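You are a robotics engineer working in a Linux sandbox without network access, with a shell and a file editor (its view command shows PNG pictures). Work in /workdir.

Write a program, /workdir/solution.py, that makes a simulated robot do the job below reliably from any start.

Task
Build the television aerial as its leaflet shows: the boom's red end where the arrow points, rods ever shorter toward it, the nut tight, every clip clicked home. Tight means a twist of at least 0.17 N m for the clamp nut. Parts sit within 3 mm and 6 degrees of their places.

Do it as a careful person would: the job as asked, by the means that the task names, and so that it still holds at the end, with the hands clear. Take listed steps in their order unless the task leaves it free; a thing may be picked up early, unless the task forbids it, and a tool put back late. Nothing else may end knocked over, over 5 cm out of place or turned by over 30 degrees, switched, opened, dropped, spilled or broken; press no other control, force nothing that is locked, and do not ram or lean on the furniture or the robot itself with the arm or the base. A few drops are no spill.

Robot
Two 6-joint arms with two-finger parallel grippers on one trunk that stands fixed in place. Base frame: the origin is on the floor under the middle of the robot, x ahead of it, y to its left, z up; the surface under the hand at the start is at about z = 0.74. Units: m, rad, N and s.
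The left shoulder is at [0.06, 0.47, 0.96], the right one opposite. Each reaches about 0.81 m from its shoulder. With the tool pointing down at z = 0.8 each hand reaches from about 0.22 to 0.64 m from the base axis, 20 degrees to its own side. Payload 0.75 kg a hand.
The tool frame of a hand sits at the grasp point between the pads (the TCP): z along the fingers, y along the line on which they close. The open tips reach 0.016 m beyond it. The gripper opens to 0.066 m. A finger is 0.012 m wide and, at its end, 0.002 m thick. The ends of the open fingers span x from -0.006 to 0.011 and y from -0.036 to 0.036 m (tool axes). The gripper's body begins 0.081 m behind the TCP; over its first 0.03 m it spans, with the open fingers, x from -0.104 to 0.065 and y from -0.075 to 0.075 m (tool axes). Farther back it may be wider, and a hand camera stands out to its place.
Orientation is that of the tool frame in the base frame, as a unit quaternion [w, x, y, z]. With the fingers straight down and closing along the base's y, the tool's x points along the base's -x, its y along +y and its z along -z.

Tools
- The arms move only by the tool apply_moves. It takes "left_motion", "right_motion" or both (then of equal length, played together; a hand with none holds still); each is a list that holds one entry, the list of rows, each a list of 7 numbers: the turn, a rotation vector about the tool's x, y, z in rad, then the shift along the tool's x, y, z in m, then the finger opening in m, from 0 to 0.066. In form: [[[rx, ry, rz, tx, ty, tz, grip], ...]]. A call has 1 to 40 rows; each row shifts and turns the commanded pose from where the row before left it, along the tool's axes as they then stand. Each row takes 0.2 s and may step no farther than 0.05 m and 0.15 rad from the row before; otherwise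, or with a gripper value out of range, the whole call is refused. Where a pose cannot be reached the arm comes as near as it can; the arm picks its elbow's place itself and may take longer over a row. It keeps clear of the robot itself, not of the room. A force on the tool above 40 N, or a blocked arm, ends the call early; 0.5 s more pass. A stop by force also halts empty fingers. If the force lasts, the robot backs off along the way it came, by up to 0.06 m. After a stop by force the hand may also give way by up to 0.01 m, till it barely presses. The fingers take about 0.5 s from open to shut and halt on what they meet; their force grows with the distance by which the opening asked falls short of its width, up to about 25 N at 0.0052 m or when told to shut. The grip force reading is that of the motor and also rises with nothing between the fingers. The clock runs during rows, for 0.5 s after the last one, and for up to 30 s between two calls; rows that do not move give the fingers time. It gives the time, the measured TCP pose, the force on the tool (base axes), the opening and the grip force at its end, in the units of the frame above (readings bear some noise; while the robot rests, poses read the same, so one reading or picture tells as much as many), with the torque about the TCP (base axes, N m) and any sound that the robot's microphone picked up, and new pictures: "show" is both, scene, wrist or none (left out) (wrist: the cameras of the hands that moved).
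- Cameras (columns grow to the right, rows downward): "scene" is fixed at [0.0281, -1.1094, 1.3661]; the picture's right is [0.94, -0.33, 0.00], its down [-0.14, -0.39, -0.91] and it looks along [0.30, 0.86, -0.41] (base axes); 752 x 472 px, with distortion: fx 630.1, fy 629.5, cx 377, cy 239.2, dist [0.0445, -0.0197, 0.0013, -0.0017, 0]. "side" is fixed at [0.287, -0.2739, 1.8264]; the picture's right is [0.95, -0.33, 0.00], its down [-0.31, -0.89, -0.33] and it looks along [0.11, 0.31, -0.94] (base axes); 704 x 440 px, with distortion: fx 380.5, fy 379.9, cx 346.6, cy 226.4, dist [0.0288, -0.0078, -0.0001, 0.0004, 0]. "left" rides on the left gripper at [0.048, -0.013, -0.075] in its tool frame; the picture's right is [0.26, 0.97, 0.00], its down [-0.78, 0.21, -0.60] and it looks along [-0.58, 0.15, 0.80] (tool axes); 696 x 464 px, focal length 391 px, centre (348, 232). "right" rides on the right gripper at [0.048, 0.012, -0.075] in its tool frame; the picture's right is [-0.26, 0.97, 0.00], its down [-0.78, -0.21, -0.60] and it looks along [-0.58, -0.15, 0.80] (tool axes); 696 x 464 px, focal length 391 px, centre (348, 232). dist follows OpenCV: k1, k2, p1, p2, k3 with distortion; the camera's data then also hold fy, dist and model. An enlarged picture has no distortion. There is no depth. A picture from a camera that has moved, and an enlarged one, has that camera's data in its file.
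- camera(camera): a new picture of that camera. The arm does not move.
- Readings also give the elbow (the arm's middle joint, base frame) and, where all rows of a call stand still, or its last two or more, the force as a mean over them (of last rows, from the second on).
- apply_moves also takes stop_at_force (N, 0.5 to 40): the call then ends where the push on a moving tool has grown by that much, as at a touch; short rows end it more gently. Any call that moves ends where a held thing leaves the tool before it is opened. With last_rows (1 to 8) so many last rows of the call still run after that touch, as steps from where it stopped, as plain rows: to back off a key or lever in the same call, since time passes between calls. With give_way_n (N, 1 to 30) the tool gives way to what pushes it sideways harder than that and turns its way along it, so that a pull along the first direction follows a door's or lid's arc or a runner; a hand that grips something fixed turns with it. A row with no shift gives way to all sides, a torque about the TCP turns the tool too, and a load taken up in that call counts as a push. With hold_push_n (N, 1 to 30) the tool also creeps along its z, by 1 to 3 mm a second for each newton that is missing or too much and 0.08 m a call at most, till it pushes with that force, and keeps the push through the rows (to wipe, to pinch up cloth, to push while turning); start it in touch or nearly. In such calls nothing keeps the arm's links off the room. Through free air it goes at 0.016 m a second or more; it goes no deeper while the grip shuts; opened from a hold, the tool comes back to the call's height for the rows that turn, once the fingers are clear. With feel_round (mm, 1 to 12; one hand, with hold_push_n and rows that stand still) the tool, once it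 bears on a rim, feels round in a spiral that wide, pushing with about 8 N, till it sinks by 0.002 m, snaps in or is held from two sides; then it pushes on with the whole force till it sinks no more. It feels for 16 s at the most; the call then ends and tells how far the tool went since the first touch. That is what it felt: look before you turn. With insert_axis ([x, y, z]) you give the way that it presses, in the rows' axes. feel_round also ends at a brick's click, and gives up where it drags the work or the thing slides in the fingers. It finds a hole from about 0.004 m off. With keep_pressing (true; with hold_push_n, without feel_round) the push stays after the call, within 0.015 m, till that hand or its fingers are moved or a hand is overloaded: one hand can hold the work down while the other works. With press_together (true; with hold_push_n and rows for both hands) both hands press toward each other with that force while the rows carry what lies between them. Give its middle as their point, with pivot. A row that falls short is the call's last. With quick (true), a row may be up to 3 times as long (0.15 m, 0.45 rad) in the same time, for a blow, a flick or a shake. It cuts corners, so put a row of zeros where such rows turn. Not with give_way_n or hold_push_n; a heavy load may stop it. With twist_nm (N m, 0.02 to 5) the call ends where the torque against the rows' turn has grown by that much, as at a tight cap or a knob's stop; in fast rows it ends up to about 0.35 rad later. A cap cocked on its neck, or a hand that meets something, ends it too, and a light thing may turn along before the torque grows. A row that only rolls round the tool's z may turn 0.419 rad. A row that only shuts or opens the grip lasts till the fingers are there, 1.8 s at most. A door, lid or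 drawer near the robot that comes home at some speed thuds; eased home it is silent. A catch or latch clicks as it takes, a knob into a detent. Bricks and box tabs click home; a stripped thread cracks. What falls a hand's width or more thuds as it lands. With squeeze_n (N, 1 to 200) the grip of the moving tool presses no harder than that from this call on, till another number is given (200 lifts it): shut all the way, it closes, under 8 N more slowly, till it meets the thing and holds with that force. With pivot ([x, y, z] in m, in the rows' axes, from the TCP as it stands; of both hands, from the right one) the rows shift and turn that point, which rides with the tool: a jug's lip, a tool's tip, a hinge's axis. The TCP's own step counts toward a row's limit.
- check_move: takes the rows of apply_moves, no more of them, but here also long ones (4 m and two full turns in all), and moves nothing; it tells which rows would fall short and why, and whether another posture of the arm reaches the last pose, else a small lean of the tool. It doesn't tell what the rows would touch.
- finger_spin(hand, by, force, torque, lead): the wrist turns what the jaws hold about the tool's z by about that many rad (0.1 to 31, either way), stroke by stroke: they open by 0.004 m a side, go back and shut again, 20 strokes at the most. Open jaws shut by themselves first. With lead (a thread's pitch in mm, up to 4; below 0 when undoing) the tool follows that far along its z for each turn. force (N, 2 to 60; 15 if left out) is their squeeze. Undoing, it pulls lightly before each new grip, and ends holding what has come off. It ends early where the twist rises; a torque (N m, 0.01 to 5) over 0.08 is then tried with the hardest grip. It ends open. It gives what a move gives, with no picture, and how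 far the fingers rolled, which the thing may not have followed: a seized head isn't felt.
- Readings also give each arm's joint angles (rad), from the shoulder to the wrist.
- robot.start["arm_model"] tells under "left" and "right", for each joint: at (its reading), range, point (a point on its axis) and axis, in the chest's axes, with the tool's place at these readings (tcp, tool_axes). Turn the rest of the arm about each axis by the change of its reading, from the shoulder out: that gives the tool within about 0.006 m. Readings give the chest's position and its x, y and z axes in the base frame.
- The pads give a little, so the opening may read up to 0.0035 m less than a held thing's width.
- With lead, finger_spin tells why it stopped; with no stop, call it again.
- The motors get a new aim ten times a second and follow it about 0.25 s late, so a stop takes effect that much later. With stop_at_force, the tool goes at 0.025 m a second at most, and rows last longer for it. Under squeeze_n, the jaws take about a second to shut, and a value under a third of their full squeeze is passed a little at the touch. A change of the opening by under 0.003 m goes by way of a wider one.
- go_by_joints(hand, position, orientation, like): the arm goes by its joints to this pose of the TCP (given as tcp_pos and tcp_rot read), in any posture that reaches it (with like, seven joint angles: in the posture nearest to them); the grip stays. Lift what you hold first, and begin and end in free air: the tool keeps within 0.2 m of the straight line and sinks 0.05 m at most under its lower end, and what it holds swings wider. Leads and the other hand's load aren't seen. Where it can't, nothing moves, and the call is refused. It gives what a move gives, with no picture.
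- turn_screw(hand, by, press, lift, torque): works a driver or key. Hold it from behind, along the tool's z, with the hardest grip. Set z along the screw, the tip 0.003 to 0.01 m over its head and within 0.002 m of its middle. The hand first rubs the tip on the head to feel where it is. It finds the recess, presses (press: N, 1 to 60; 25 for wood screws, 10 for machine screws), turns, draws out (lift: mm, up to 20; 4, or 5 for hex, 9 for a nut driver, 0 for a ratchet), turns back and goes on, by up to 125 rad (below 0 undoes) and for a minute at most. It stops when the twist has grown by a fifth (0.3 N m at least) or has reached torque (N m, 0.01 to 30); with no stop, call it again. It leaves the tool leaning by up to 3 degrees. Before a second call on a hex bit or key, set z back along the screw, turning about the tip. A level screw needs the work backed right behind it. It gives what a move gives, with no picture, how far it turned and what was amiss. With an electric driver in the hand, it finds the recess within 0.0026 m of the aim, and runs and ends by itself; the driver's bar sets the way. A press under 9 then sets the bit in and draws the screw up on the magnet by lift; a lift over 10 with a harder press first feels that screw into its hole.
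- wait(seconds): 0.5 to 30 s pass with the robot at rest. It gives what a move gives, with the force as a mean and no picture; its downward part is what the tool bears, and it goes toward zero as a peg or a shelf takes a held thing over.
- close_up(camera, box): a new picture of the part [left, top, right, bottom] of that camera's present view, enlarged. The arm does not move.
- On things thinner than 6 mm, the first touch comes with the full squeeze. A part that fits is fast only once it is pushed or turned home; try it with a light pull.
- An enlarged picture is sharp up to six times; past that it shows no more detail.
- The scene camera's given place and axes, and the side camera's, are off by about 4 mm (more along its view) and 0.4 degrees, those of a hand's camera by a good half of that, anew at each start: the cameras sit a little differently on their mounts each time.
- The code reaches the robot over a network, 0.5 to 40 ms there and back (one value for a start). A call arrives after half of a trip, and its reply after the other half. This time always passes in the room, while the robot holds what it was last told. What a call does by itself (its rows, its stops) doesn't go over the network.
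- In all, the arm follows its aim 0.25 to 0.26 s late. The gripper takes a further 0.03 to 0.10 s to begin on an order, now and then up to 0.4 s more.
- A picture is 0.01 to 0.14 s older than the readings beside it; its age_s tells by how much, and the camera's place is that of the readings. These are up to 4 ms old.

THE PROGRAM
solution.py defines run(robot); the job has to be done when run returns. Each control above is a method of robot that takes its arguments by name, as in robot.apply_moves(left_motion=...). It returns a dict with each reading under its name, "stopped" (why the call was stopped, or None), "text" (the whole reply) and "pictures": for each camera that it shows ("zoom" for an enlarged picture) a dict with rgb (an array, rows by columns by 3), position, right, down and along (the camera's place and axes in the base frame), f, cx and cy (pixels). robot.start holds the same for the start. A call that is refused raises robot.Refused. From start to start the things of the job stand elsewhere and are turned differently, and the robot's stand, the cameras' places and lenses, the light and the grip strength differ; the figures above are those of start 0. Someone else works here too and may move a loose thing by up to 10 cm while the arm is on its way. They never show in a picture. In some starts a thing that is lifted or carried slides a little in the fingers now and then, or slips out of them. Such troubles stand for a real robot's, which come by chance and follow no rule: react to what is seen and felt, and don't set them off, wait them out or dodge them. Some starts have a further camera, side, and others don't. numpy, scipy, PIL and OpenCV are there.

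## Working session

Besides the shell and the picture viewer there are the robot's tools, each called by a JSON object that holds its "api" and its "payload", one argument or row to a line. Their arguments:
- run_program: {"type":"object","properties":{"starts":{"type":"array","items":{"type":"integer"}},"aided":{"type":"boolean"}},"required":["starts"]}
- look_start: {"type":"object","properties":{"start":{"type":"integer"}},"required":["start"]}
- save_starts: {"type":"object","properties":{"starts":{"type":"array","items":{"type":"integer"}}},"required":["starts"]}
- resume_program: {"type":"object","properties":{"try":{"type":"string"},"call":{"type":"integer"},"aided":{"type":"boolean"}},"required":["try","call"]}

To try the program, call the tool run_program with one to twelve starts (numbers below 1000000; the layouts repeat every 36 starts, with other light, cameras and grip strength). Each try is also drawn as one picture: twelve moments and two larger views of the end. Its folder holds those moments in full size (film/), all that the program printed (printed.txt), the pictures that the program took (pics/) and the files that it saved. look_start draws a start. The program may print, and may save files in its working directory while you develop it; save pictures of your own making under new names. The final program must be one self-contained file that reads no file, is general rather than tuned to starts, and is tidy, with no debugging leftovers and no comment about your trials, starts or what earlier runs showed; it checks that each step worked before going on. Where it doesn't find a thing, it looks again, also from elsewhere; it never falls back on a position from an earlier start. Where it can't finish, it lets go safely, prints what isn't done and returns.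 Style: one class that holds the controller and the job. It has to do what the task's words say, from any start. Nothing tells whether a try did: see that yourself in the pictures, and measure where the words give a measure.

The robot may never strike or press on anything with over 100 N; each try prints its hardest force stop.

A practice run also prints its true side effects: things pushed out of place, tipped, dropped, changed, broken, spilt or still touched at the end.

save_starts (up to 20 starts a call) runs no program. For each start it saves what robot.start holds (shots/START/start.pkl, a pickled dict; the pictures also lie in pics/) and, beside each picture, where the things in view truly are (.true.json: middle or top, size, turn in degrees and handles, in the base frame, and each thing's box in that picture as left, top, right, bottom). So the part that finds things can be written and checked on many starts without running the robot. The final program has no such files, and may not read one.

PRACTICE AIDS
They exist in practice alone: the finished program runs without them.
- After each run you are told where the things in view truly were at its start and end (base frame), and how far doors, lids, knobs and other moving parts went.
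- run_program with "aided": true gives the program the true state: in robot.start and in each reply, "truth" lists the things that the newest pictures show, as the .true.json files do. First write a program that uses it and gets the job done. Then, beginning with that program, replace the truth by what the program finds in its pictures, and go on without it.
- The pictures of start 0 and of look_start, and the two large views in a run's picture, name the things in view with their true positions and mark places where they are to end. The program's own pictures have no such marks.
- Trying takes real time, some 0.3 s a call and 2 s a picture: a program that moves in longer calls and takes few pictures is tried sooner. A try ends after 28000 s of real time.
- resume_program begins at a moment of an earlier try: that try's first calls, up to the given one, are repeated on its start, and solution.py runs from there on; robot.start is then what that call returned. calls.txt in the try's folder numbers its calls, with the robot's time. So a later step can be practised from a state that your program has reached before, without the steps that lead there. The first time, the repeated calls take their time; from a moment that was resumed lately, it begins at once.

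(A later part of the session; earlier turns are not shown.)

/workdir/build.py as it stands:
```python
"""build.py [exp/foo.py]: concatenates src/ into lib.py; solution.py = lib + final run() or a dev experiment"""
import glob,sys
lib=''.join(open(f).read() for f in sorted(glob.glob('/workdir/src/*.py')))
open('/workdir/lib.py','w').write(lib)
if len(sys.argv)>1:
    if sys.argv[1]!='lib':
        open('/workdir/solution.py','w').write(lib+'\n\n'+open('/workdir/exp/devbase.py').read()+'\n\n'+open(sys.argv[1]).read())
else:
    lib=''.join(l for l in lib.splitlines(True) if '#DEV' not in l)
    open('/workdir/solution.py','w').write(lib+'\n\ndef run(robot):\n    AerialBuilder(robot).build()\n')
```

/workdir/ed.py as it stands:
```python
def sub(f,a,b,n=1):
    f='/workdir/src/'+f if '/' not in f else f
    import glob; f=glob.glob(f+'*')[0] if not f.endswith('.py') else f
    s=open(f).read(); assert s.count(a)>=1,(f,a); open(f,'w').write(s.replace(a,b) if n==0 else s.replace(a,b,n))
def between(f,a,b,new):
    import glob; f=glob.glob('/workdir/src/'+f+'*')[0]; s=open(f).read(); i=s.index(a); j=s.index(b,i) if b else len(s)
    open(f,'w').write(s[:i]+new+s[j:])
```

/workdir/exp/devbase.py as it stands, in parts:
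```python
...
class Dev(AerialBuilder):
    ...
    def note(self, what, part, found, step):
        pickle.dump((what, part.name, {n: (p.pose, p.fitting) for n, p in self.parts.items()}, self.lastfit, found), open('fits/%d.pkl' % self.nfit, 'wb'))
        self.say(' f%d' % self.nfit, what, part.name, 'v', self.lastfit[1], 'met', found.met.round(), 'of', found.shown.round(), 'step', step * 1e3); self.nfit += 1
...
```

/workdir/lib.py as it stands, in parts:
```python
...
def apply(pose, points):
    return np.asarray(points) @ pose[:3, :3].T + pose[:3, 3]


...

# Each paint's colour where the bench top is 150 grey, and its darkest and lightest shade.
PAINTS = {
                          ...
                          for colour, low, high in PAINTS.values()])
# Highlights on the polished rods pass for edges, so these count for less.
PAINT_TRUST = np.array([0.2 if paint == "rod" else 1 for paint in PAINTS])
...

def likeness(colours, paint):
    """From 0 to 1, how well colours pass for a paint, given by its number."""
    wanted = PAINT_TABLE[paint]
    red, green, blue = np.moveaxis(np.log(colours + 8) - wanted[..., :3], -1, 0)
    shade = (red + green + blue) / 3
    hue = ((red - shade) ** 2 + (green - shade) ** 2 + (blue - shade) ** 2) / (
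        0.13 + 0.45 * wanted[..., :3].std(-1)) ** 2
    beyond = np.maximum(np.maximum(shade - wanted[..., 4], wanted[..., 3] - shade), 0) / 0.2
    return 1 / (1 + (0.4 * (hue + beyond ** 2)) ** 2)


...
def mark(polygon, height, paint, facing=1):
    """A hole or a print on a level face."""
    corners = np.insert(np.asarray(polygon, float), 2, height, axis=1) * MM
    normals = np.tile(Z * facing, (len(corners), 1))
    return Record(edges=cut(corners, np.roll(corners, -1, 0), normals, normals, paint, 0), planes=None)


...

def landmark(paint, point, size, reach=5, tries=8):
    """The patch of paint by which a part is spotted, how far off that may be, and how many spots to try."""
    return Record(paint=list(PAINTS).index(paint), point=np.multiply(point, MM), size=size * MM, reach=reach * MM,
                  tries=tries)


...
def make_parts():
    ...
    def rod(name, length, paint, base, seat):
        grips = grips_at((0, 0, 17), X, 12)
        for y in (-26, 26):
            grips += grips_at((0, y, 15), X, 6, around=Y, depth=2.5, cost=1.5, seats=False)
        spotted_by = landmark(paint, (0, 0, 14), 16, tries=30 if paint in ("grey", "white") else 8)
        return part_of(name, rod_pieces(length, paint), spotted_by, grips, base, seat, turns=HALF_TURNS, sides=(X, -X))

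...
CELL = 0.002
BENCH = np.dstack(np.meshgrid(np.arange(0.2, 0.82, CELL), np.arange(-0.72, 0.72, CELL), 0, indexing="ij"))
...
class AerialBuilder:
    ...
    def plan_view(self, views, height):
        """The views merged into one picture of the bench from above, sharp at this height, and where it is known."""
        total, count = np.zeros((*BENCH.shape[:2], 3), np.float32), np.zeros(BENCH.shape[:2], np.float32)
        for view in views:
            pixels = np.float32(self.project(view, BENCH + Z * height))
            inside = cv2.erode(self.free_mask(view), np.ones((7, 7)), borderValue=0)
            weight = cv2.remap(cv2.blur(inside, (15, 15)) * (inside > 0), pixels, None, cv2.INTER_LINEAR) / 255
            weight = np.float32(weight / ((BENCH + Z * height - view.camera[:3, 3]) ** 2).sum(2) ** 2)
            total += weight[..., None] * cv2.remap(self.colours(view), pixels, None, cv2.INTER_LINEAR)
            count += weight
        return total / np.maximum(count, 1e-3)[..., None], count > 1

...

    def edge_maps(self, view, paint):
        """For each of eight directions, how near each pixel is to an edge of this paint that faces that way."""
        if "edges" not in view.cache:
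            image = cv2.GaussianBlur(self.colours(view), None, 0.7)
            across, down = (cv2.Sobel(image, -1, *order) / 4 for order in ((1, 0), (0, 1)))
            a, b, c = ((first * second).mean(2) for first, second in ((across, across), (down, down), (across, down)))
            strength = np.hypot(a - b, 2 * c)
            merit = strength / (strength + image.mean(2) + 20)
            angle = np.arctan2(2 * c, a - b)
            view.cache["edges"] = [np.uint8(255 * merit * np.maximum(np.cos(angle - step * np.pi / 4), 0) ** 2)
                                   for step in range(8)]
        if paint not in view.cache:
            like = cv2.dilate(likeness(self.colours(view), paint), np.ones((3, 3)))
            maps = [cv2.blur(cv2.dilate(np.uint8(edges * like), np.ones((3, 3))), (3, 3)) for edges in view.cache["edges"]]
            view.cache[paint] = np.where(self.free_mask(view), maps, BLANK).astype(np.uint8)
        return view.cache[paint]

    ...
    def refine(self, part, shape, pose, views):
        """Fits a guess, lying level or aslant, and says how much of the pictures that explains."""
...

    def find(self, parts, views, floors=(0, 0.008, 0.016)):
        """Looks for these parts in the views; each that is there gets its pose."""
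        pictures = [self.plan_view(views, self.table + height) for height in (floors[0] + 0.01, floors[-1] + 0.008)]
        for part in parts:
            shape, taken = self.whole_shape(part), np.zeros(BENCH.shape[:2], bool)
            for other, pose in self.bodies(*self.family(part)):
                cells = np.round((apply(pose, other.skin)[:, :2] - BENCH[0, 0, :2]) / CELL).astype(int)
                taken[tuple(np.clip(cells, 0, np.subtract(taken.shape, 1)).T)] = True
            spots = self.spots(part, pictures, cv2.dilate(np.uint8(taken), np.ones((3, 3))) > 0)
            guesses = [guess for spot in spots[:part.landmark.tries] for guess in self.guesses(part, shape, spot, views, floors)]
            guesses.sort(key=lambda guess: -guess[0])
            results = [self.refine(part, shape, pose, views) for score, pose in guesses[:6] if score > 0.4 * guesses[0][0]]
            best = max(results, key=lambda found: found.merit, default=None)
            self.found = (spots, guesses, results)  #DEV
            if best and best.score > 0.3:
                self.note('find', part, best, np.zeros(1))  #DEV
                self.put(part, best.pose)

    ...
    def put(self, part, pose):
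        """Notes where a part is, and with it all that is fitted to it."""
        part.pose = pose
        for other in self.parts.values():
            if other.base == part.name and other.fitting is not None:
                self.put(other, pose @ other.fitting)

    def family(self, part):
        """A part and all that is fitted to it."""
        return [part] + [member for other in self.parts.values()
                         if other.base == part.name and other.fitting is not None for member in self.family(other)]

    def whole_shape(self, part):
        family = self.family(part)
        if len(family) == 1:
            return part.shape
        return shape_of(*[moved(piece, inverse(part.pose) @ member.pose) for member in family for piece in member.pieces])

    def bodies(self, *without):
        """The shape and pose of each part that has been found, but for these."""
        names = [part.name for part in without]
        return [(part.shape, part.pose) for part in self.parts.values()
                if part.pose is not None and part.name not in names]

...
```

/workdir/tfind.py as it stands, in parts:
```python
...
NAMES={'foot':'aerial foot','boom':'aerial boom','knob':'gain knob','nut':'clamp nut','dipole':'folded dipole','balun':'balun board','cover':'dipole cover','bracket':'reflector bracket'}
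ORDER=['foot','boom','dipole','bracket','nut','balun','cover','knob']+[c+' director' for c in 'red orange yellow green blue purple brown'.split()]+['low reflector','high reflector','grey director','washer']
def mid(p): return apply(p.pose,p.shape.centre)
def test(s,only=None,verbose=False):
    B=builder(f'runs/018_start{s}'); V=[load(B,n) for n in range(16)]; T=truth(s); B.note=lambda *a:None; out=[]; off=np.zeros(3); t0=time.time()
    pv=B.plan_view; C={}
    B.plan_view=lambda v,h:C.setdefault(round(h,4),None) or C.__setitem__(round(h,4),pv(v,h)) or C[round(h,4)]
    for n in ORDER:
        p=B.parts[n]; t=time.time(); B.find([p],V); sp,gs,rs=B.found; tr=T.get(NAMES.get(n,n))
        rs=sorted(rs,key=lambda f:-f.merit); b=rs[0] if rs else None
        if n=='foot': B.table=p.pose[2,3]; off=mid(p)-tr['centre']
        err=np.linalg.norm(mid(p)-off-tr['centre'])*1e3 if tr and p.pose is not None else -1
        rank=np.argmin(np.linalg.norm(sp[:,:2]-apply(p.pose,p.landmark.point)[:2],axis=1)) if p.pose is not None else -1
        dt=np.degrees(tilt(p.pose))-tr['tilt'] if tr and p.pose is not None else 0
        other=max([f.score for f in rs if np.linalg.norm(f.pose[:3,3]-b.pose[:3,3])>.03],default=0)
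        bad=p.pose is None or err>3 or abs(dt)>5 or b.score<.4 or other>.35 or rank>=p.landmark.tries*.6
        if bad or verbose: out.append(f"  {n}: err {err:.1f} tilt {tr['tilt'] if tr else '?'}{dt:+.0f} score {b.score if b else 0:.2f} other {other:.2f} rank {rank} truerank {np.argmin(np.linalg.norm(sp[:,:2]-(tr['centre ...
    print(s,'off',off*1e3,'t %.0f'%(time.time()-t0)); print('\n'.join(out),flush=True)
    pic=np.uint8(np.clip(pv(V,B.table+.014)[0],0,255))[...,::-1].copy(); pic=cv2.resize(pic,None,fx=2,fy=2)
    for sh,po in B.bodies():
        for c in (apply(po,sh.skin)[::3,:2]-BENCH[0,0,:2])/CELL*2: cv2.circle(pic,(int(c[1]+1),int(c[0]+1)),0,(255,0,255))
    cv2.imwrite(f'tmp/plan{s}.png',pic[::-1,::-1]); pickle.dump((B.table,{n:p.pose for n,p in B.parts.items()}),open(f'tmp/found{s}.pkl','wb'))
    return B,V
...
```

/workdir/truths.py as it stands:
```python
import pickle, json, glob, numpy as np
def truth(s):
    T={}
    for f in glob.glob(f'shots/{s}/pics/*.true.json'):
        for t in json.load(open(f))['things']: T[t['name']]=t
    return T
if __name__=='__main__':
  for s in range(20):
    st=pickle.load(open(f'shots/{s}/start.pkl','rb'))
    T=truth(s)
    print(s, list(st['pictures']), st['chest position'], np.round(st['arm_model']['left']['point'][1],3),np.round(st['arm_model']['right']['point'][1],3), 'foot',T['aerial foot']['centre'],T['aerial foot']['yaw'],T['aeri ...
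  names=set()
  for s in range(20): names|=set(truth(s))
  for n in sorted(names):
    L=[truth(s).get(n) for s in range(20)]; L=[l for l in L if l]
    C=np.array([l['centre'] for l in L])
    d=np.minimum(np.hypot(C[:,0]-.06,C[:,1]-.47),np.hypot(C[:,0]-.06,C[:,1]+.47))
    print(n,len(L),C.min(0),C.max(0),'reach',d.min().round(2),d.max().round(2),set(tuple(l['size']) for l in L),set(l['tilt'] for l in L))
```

```bash
cd /workdir && python3 - <<'EOF'
from ed import *
between('05','# Each paint','# Highlights','''# Each paint's colour at the standard exposure, its darkest shade, its darkest when facing up, and its lightest.
PAINTS = {
    "black": ((45, 45, 45), 0.1, 0.1, 1.7), "white": ((235, 235, 230), 0.42, 0.88, 1.4),
    "metal": ((190, 188, 186), 0.42, 0.8, 1.8), "rod": ((190, 190, 190), 0.42, 0.8, 1.8),
    "brown": ((120, 80, 56), 0.4, 0.7, 1.4), "red": ((200, 56, 52), 0.35, 0.7, 1.5),
    "orange": ((215, 118, 48), 0.4, 0.7, 1.5), "yellow": ((230, 205, 66), 0.4, 0.7, 1.4),
    "green": ((60, 144, 76), 0.35, 0.7, 1.5), "blue": ((56, 94, 172), 0.35, 0.7, 1.5),
    "purple": ((130, 76, 164), 0.35, 0.7, 1.5), "grey": ((141, 142, 144), 0.4, 0.7, 1.25),
    "board": ((45, 105, 55), 0.4, 0.5, 1.6), "copper": ((190, 100, 45), 0.3, 0.3, 1.6),
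}
PAINT_TABLE = np.float32([np.log([*np.add(colour, 8), *shades]) for colour, *shades in PAINTS.values()])
''')
sub('05','def likeness(colours, paint):','def likeness(colours, paint, facing_up=False):')
sub('05','''np.maximum(np.maximum(shade - wanted[..., 4], wanted[..., 3] - shade), 0) / 0.2''','''np.maximum(shade - wanted[..., 5], wanted[..., 3 + facing_up] - shade).clip(0) / (0.2 - 0.13 * facing_up)''')
sub('10','def landmark(paint, point, size, reach=5, tries=8):','def landmark(paint, point, size, reach=5, tries=8, on_rod=False):')
sub('10','tries=tries)','tries=tries, on_rod=on_rod)')
sub('10','tries=30 if paint in ("grey", "white") else 8)','tries=24 if paint in ("grey", "white") else 8, on_rod=True)')
between('57','        return total / np.maximum','    def edge_maps','''        picture = total / np.maximum(count, 1e-3)[..., None]
        return Record(picture=picture, known=count > 1, threaded=self.threaded(picture))

    @staticmethod
    def threaded(picture):
        """How much each place looks like a block with a bright rod coming out on both sides."""
        thin = cv2.morphologyEx(np.log(picture.mean(2) + 20), cv2.MORPH_TOPHAT, np.ones((5, 5))).clip(0, 0.25) * 4
        best = np.zeros_like(thin)
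        for angle in np.linspace(0, np.pi, 24, endpoint=False):
            way, kernel = np.array([np.cos(angle), np.sin(angle)]), np.zeros((51, 51), np.float32)
            cv2.line(kernel, *(np.round(25 + way * length).astype(int) for length in (8, 24)), 1)
            sides = [cv2.filter2D(thin, -1, side / kernel.sum()) for side in (kernel, kernel[::-1, ::-1])]
            best = np.maximum(best, np.minimum(*sides))
        return np.maximum(best - cv2.blur(cv2.dilate(thin, np.ones((2, 2))), (3, 3)), 0)

    @staticmethod
    def spots(mark, plans, allowed):
        """Places where the paint of a landmark stands out, the most striking first."""
        size, best = mark.size / CELL, np.zeros(BENCH.shape[:2], np.float32)
        for plan in plans:
            like = likeness(plan.picture, mark.paint, True) * plan.known
            blurred = cv2.GaussianBlur(np.log(plan.picture + 20), None, size / 3)
            xx, yy, xy = (cv2.Sobel(blurred, -1, *order) * size ** 2 / 4 for order in ((2, 0), (0, 2), (1, 1)))
            blob = np.sqrt(np.maximum((xx * yy - xy ** 2).sum(2), 0)).clip(0, 0.6)
            inner, outer = (cv2.GaussianBlur(like, None, size * share) for share in (0.3, 0.9))
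            threaded = cv2.GaussianBlur(plan.threaded, None, 1.5) * 3 * mark.on_rod
            best = np.maximum(best, np.maximum(inner - outer, 0) + inner * (blob + threaded))
        best *= allowed
        peaks = np.argwhere((best == cv2.dilate(best, np.ones((9, 9)))) & (best > 0.05))
        return BENCH[tuple(peaks[np.argsort(-best[tuple(peaks.T)])].T)]

''')
between('57','    def find(self',None,'''    def plan_views(self, views, floors):
        return [self.plan_view(views, self.table + height) for height in (floors[0] + 0.011, floors[-1] + 0.007)]

    def find(self, part, views, plans, floors, near, within):
        """Looks for a part within a distance of a place, and notes its pose if it is there."""
        shape, allowed = self.whole_shape(part), np.linalg.norm((BENCH - near)[..., :2], axis=2) < within
        for other, pose in self.bodies(*self.family(part)):
            cells = np.round((apply(pose, other.skin)[:, :2] - BENCH[0, 0, :2]) / CELL).astype(int)
            allowed[tuple(np.clip(cells, 0, np.subtract(allowed.shape, 1)).T)] = False
        spots = self.spots(part.landmark, plans, cv2.erode(np.uint8(allowed), np.ones((3, 3))))
        guesses = [guess for spot in spots[:part.landmark.tries] for guess in self.guesses(part, shape, spot, views, floors)]
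        guesses.sort(key=lambda guess: -guess[0])
        results = [self.refine(part, shape, pose, views) for _, pose in guesses[:8]]
        best = max(results, key=lambda found: found.merit, default=None)
        self.found = (spots, guesses, results)  #DEV
        if best and best.score > 0.3:
            self.note('find', part, best, np.zeros(1))  #DEV
            self.put(part, best.pose)
''')
sub('/workdir/tfind.py','''    pv=B.plan_view; C={}
    B.plan_view=lambda v,h:C.setdefault(round(h,4),None) or C.__setitem__(round(h,4),pv(v,h)) or C[round(h,4)]
''','''    fl=(0,.008,.016); plans=B.plan_views(V,fl)
''')
sub('/workdir/tfind.py',"B.find([p],V);","near=np.mean([q[:3,3] for _,q in B.bodies()] or [Z],0); B.find(p,V,plans,fl,near,.55 if n in('nut','cover','knob','washer','low reflector','high reflector') else 9);")
sub('/workdir/tfind.py',"pv(V,B.table+.014)[0]","plans[0].picture")
sub('/workdir/tfind.py',"ORDER=['foot','boom','dipole','bracket','nut','balun','cover','knob']+[c+' director' for c in 'red orange yellow green blue purple brown'.split()]+['low reflector','high reflector','grey director','washer']","ORDER=['foot','boom','dipole','bracket','balun','nut','cover','knob','low reflector','high reflector','washer']+[c+' director' for c in 'red orange yellow green blue purple brown grey'.split()]")
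sub('/workdir/tfind.py',"err>3 or abs(dt)>5 or b.score<.4 or other>.35","err>3.5 or abs(dt)>5 or b.score<.38 or other>.8*b.score")
EOF
python3 build.py lib;export OMP_NUM_THREADS=1 OPENBLAS_NUM_THREADS=1; (python3 tfind.py 1 3 5 6 7 8 > tmp/a.txt 2>&1 &  python3 tfind.py 10 11 12 13 14 15 > tmp/b.txt 2>&1; wait); cat tmp/a.txt tmp/b.txt
```

```text
1 off [ 0.33 -0.45  0.88] t 20
  balun: err 1.7 tilt 20-2 score 0.33 other 0.08 rank 1 truerank 1 t 0.4
  knob: err 2.4 tilt 28-2 score 0.76 other 0.75 rank 2 truerank 2 t 0.3
  low reflector: err -1.0 tilt ?+0 score 0.57 other 0.56 rank 1 truerank ? t 1.3
  washer: err 588.8 tilt 0+10 score 0.34 other 0.36 rank 104 truerank 144 t 0.3
  red director: err 3.6 tilt 0+0 score 0.56 other 0.29 rank 0 truerank 0 t 0.8
  orange director: err 3.1 tilt 0+0 score 0.51 other 0.42 rank 2 truerank 2 t 0.8
  brown director: err 4.3 tilt 0+0 score 0.48 other 0.21 rank 0 truerank 0 t 0.6
3 off [ 7.17 -0.18  4.92] t 19
  boom: err 3.7 tilt 1-0 score 0.80 other 0.45 rank 5 truerank 383 t 4.1
  low reflector: err -1.0 tilt ?+0 score 0.66 other 0.63 rank 0 truerank ? t 1.6
  red director: err 252.9 tilt 0+0 score 0.38 other 0.48 rank 1 truerank 2 t 0.7
  orange director: err 2.8 tilt 0+0 score 0.51 other 0.35 rank 10 truerank 10 t 0.7
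  yellow director: err 327.8 tilt 0+90 score 0.38 other 0.44 rank 6 truerank 1 t 0.7
  green director: err 4.1 tilt 0+0 score 0.48 other 0.19 rank 0 truerank 0 t 0.5
  purple director: err 3.7 tilt 0+0 score 0.50 other 0.25 rank 0 truerank 0 t 0.6
  brown director: err 4.2 tilt 0+0 score 0.49 other 0.24 rank 1 truerank 1 t 0.7
5 off [-1.36  3.12 -0.  ] t 18
  boom: err 1.6 tilt 0+7 score 0.89 other 0.46 rank 4 truerank 153 t 4.2
  balun: err 3.8 tilt 0+0 score 0.44 other 0.06 rank 2 truerank 2 t 0.5
  low reflector: err -1.0 tilt ?+0 score 0.64 other 0.65 rank 1 truerank ? t 1.3
  washer: err 538.3 tilt 0+4 score 0.44 other 0.41 rank 38 truerank 133 t 0.3
  orange director: err 4.0 tilt 0+0 score 0.55 other 0.21 rank 2 truerank 2 t 0.4
  yellow director: err -1.0 tilt 0+0 score 0.18 other 0.16 rank -1 truerank 8 t 0.3
  green director: err 3.5 tilt 0+0 score 0.54 other 0.14 rank 0 truerank 0 t 0.7
  brown director: err 3.5 tilt 0+0 score 0.59 other 0.24 rank 0 truerank 0 t 0.6
  grey director: err 427.1 tilt 0+90 score 0.32 other 0.28 rank 179 truerank 2 t 1.0
6 off [5.17 4.05 2.8 ] t 18
  balun: err -1.0 tilt 17+0 score 0.30 other 0.09 rank -1 truerank 1 t 0.3
  nut: err 7.1 tilt 0+0 score 0.55 other 0.53 rank 0 truerank 0 t 0.3
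  knob: err 6.0 tilt 0+0 score 0.82 other 0.56 rank 1 truerank 1 t 0.3
  low reflector: err -1.0 tilt ?+0 score 0.69 other 0.67 rank 0 truerank ? t 1.3
  high reflector: err -1.0 tilt ?+0 score 0.67 other 0.70 rank 0 truerank ? t 1.3
  washer: err -1.0 tilt ?+0 score 0.34 other 0.43 rank 25 truerank ? t 0.3
  red director: err 5.4 tilt 90-0 score 0.59 other 0.40 rank 0 truerank 0 t 0.6
  orange director: err 153.0 tilt 0+0 score 0.57 other 0.56 rank 1 truerank 0 t 0.8
  yellow director: err 151.5 tilt 0+3 score 0.46 other 0.19 rank 0 truerank 138 t 0.5
  green director: err 4.0 tilt 0+0 score 0.54 other 0.12 rank 0 truerank 0 t 0.6
  blue director: err 4.5 tilt 0+0 score 0.56 other 0.25 rank 0 truerank 0 t 0.5
  purple director: err 4.2 tilt 90-0 score 0.49 other 0.00 rank 0 truerank 0 t 0.8
  brown director: err 3.6 tilt 13-0 score 0.54 other 0.22 rank 0 truerank 0 t 0.6
  grey director: err -1.0 tilt 0+0 score 0.28 other 0.22 rank -1 truerank 263 t 1.0
7 off [-4.21 -1.66 -1.57] t 19
  boom: err 1.3 tilt 0+5 score 0.84 other 0.40 rank 4 truerank 261 t 4.6
  nut: err 3.8 tilt 0+0 score 0.78 other 0.48 rank 0 truerank 0 t 0.3
  cover: err 4.3 tilt 11-0 score 0.83 other 0.35 rank 0 truerank 0 t 0.4
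  knob: err 3.3 tilt 0+0 score 0.80 other 0.72 rank 2 truerank 2 t 0.3
  low reflector: err -1.0 tilt ?+0 score 0.59 other 0.57 rank 0 truerank ? t 1.4
  washer: err 551.8 tilt 0+4 score 0.38 other 0.37 rank 1 truerank 41 t 0.2
  red director: err 2.1 tilt 0+0 score 0.51 other 0.42 rank 0 truerank 0 t 0.7
  yellow director: err -1.0 tilt 15+0 score 0.20 other 0.17 rank -1 truerank 1 t 0.5
  brown director: err 192.2 tilt 0+0 score 0.35 other 0.21 rank 315 truerank 24 t 0.5
  grey director: err 3.7 tilt 115-3 score 0.53 other 0.29 rank 6 truerank 6 t 1.0
8 off [-3.63 -9.3   2.42] t 18
  boom: err 7.6 tilt 0+90 score 0.87 other 0.51 rank 2 truerank 517 t 3.9
  dipole: err 4.9 tilt 0+0 score 0.65 other 0.20 rank 0 truerank 0 t 0.8
  balun: err -1.0 tilt 0+0 score 0.25 other 0.04 rank -1 truerank 1 t 0.6
  nut: err 7.4 tilt 28-4 score 0.72 other 0.38 rank 0 truerank 0 t 0.3
  cover: err 9.5 tilt 11-0 score 0.83 other 0.40 rank 0 truerank 0 t 0.4
  knob: err 534.0 tilt 33+57 score 0.70 other 0.66 rank 3 truerank 29 t 0.3
  low reflector: err -1.0 tilt ?+0 score 0.69 other 0.66 rank 0 truerank ? t 1.2
  washer: err 523.2 tilt 0+36 score 0.42 other 0.40 rank 32 truerank 100 t 0.3
  red director: err 3.2 tilt 0+0 score 0.51 other 0.42 rank 0 truerank 0 t 0.7
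  yellow director: err 1.5 tilt 20+57 score 0.38 other 0.12 rank 0 truerank 0 t 0.5
  brown director: err 5.0 tilt 0+0 score 0.55 other 0.17 rank 0 truerank 0 t 0.4
  grey director: err 4.4 tilt 0+0 score 0.48 other 0.24 rank 0 truerank 0 t 0.9
10 off [9.98 2.92 6.68] t 19
  boom: err 4.3 tilt 3-1 score 0.80 other 0.37 rank 4 truerank 349 t 4.0
  nut: err 3.9 tilt 0+0 score 0.72 other 0.42 rank 0 truerank 0 t 0.3
  cover: err 6.0 tilt 12-1 score 0.84 other 0.44 rank 0 truerank 0 t 0.4
  knob: err 3.8 tilt 0+0 score 0.77 other 0.61 rank 3 truerank 3 t 0.4
  low reflector: err -1.0 tilt ?+0 score 0.62 other 0.57 rank 1 truerank ? t 1.4
  high reflector: err -1.0 tilt ?+0 score 0.63 other 0.57 rank 20 truerank ? t 1.3
  washer: err 530.1 tilt 0+33 score 0.47 other 0.38 rank 52 truerank 93 t 0.3
  red director: err 4.7 tilt 0+0 score 0.52 other 0.38 rank 1 truerank 1 t 0.7
  orange director: err 4.3 tilt 0+0 score 0.50 other 0.43 rank 6 truerank 6 t 0.6
  yellow director: err 7.2 tilt 0+0 score 0.52 other 0.18 rank 2 truerank 2 t 0.5
  green director: err 5.9 tilt 0+0 score 0.52 other 0.21 rank 0 truerank 0 t 0.6
  blue director: err 5.2 tilt 90-0 score 0.57 other 0.41 rank 0 truerank 0 t 0.4
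  purple director: err 7.2 tilt 0+0 score 0.55 other 0.21 rank 0 truerank 0 t 0.7
  brown director: err 4.0 tilt 0+0 score 0.61 other 0.18 rank 0 truerank 0 t 0.9
  grey director: err -1.0 tilt 0+0 score 0.22 other 0.20 rank -1 truerank 149 t 0.9
11 off [ 1.89 -3.38  0.58] t 19
  boom: err 6.6 tilt 90+0 score 0.91 other 0.63 rank 5 truerank 323 t 4.3
  low reflector: err -1.0 tilt ?+0 score 0.64 other 0.63 rank 1 truerank ? t 1.4
  washer: err 474.7 tilt 0+4 score 0.45 other 0.56 rank 28 truerank 92 t 0.3
  orange director: err 3.2 tilt 0+0 score 0.55 other 0.46 rank 4 truerank 4 t 0.7
12 off [ 5.08 10.62  7.44] t 19
  boom: err 3.9 tilt 0+101 score 0.80 other 0.39 rank 4 truerank 302 t 4.2
  nut: err 6.4 tilt 90+0 score 0.60 other 0.35 rank 0 truerank 0 t 0.3
  cover: err 4.7 tilt 0+0 score 0.74 other 0.48 rank 0 truerank 0 t 0.4
  knob: err 5.7 tilt 0+0 score 0.76 other 0.60 rank 4 truerank 4 t 0.4
  washer: err 4.2 tilt 0+0 score 0.77 other 0.43 rank 33 truerank 33 t 0.3
  red director: err 11.7 tilt 0+0 score 0.56 other 0.40 rank 0 truerank 0 t 0.6
  orange director: err 9.3 tilt 0+0 score 0.54 other 0.18 rank 0 truerank 0 t 0.6
  yellow director: err -1.0 tilt 0+0 score 0.25 other 0.18 rank -1 truerank 8 t 0.3
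  green director: err 4.6 tilt 0+0 score 0.57 other 0.10 rank 0 truerank 0 t 0.6
  blue director: err 7.5 tilt 0+0 score 0.53 other 0.04 rank 0 truerank 0 t 0.6
  purple director: err 10.3 tilt 0+0 score 0.54 other 0.13 rank 0 truerank 0 t 0.6
  brown director: err 11.6 tilt 0+0 score 0.52 other 0.24 rank 0 truerank 0 t 0.8
  grey director: err -1.0 tilt 0+0 score 0.28 other 0.27 rank -1 truerank 21 t 1.1
13 off [3.47 1.42 2.9 ] t 19
  boom: err 2.6 tilt 0+10 score 0.85 other 0.45 rank 4 truerank 166 t 4.3
  dipole: err 4.6 tilt 0+0 score 0.61 other 0.24 rank 0 truerank 0 t 0.8
  balun: err 3.6 tilt 32-3 score 0.32 other 0.03 rank 1 truerank 1 t 0.3
  nut: err 4.6 tilt 0+0 score 0.79 other 0.44 rank 0 truerank 0 t 0.4
  cover: err 4.0 tilt 0+0 score 0.81 other 0.40 rank 0 truerank 0 t 0.5
  knob: err 4.3 tilt 0+0 score 0.76 other 0.54 rank 1 truerank 1 t 0.3
  low reflector: err -1.0 tilt ?+0 score 0.71 other 0.60 rank 21 truerank ? t 1.4
  high reflector: err -1.0 tilt ?+0 score 0.60 other 0.60 rank 0 truerank ? t 1.3
  washer: err 482.1 tilt 0+0 score 0.42 other 0.23 rank 20 truerank 121 t 0.3
  red director: err 4.5 tilt 0+0 score 0.56 other 0.41 rank 0 truerank 0 t 0.6
  orange director: err 5.0 tilt 0+0 score 0.56 other 0.40 rank 0 truerank 0 t 0.5
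  green director: err 4.6 tilt 0+0 score 0.55 other 0.20 rank 0 truerank 0 t 0.5
  purple director: err 4.3 tilt 0+0 score 0.56 other 0.12 rank 0 truerank 0 t 0.8
  brown director: err 3.5 tilt 0+0 score 0.67 other 0.20 rank 0 truerank 0 t 0.7
  grey director: err -1.0 tilt 0+0 score 0.29 other 0.21 rank -1 truerank 62 t 1.1
14 off [-1.43  0.21  1.79] t 19
  boom: err 2.0 tilt 90+10 score 0.79 other 0.45 rank 5 truerank 329 t 4.5
  balun: err 1.4 tilt 0+0 score 0.34 other 0.15 rank 5 truerank 5 t 0.4
  low reflector: err -1.0 tilt ?+0 score 0.60 other 0.61 rank 0 truerank ? t 1.5
  high reflector: err -1.0 tilt ?+0 score 0.61 other 0.60 rank 0 truerank ? t 1.4
  washer: err 538.4 tilt 0+3 score 0.32 other 0.29 rank 15 truerank 183 t 0.3
  orange director: err 4.4 tilt 0+0 score 0.54 other 0.44 rank 3 truerank 2 t 0.5
  yellow director: err 3.8 tilt 0+0 score 0.55 other 0.21 rank 1 truerank 1 t 0.5
  grey director: err -1.0 tilt 0+0 score 0.30 other 0.26 rank -1 truerank 2 t 1.0
15 off [ 7.17 -3.47  4.02] t 18
  dipole: err 4.4 tilt 0+0 score 0.61 other 0.23 rank 0 truerank 0 t 1.0
  balun: err 4.8 tilt 0+1 score 0.40 other 0.07 rank 1 truerank 1 t 0.3
  cover: err 6.1 tilt 0+0 score 0.83 other 0.44 rank 0 truerank 0 t 0.4
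  knob: err 3.6 tilt 0+0 score 0.81 other 0.58 rank 0 truerank 0 t 0.4
  low reflector: err -1.0 tilt ?+0 score 0.57 other 0.50 rank 0 truerank ? t 1.2
  washer: err 552.6 tilt 0+4 score 0.33 other 0.40 rank 15 truerank 42 t 0.3
  red director: err 6.7 tilt 0+0 score 0.50 other 0.35 rank 0 truerank 0 t 0.5
  orange director: err 6.3 tilt 0+90 score 0.41 other 0.33 rank 2 truerank 2 t 0.6
  yellow director: err 4.4 tilt 0+0 score 0.55 other 0.31 rank 1 truerank 1 t 0.4
  green director: err 6.8 tilt 0+0 score 0.53 other 0.12 rank 0 truerank 0 t 0.4
  blue director: err 5.5 tilt 0+0 score 0.55 other 0.08 rank 2 truerank 2 t 0.4
  purple director: err 4.0 tilt 0+0 score 0.54 other 0.15 rank 0 truerank 0 t 0.8
  brown director: err 3.9 tilt 0+0 score 0.57 other 0.22 rank 0 truerank 0 t 0.4
  grey director: err -1.0 tilt 0+0 score 0.29 other 0.20 rank -1 truerank 26 t 0.9
```

```bash
cd /workdir && ls && ls src exp && wc -l src/*.py
```

```text
__pycache__
an1.py
an2.py
an3.py
ba.py
ba2.py
build.py
c2.py
c3.py
c_fing.py
c_mount.py
c_parts.py
cad.py
camerr.py
dev.py
ed.py
exp
kin.py
lib.py
mont.py
off.py
pics
runs
shots
solution.py
src
start0
t1.py
t2.py
tfind.py
tmp
tri.py
truths.py
exp:
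devbase.py
e1.py
e2.py
e3.py
e4.py
e5.py
e6.py
e7.py

src:
00_head.py
05_shapes.py
08_gripper.py
10_parts.py
30_class.py
40_motion.py
50_survey.py
55_fit.py
57_find.py
60_plan.py
70_handle.py
  161 src/00_head.py
  154 src/05_shapes.py
   18 src/08_gripper.py
  158 src/10_parts.py
   24 src/30_class.py
  135 src/40_motion.py
  137 src/50_survey.py
  126 src/55_fit.py
  150 src/57_find.py
   94 src/60_plan.py
  121 src/70_handle.py
 1278 total
```

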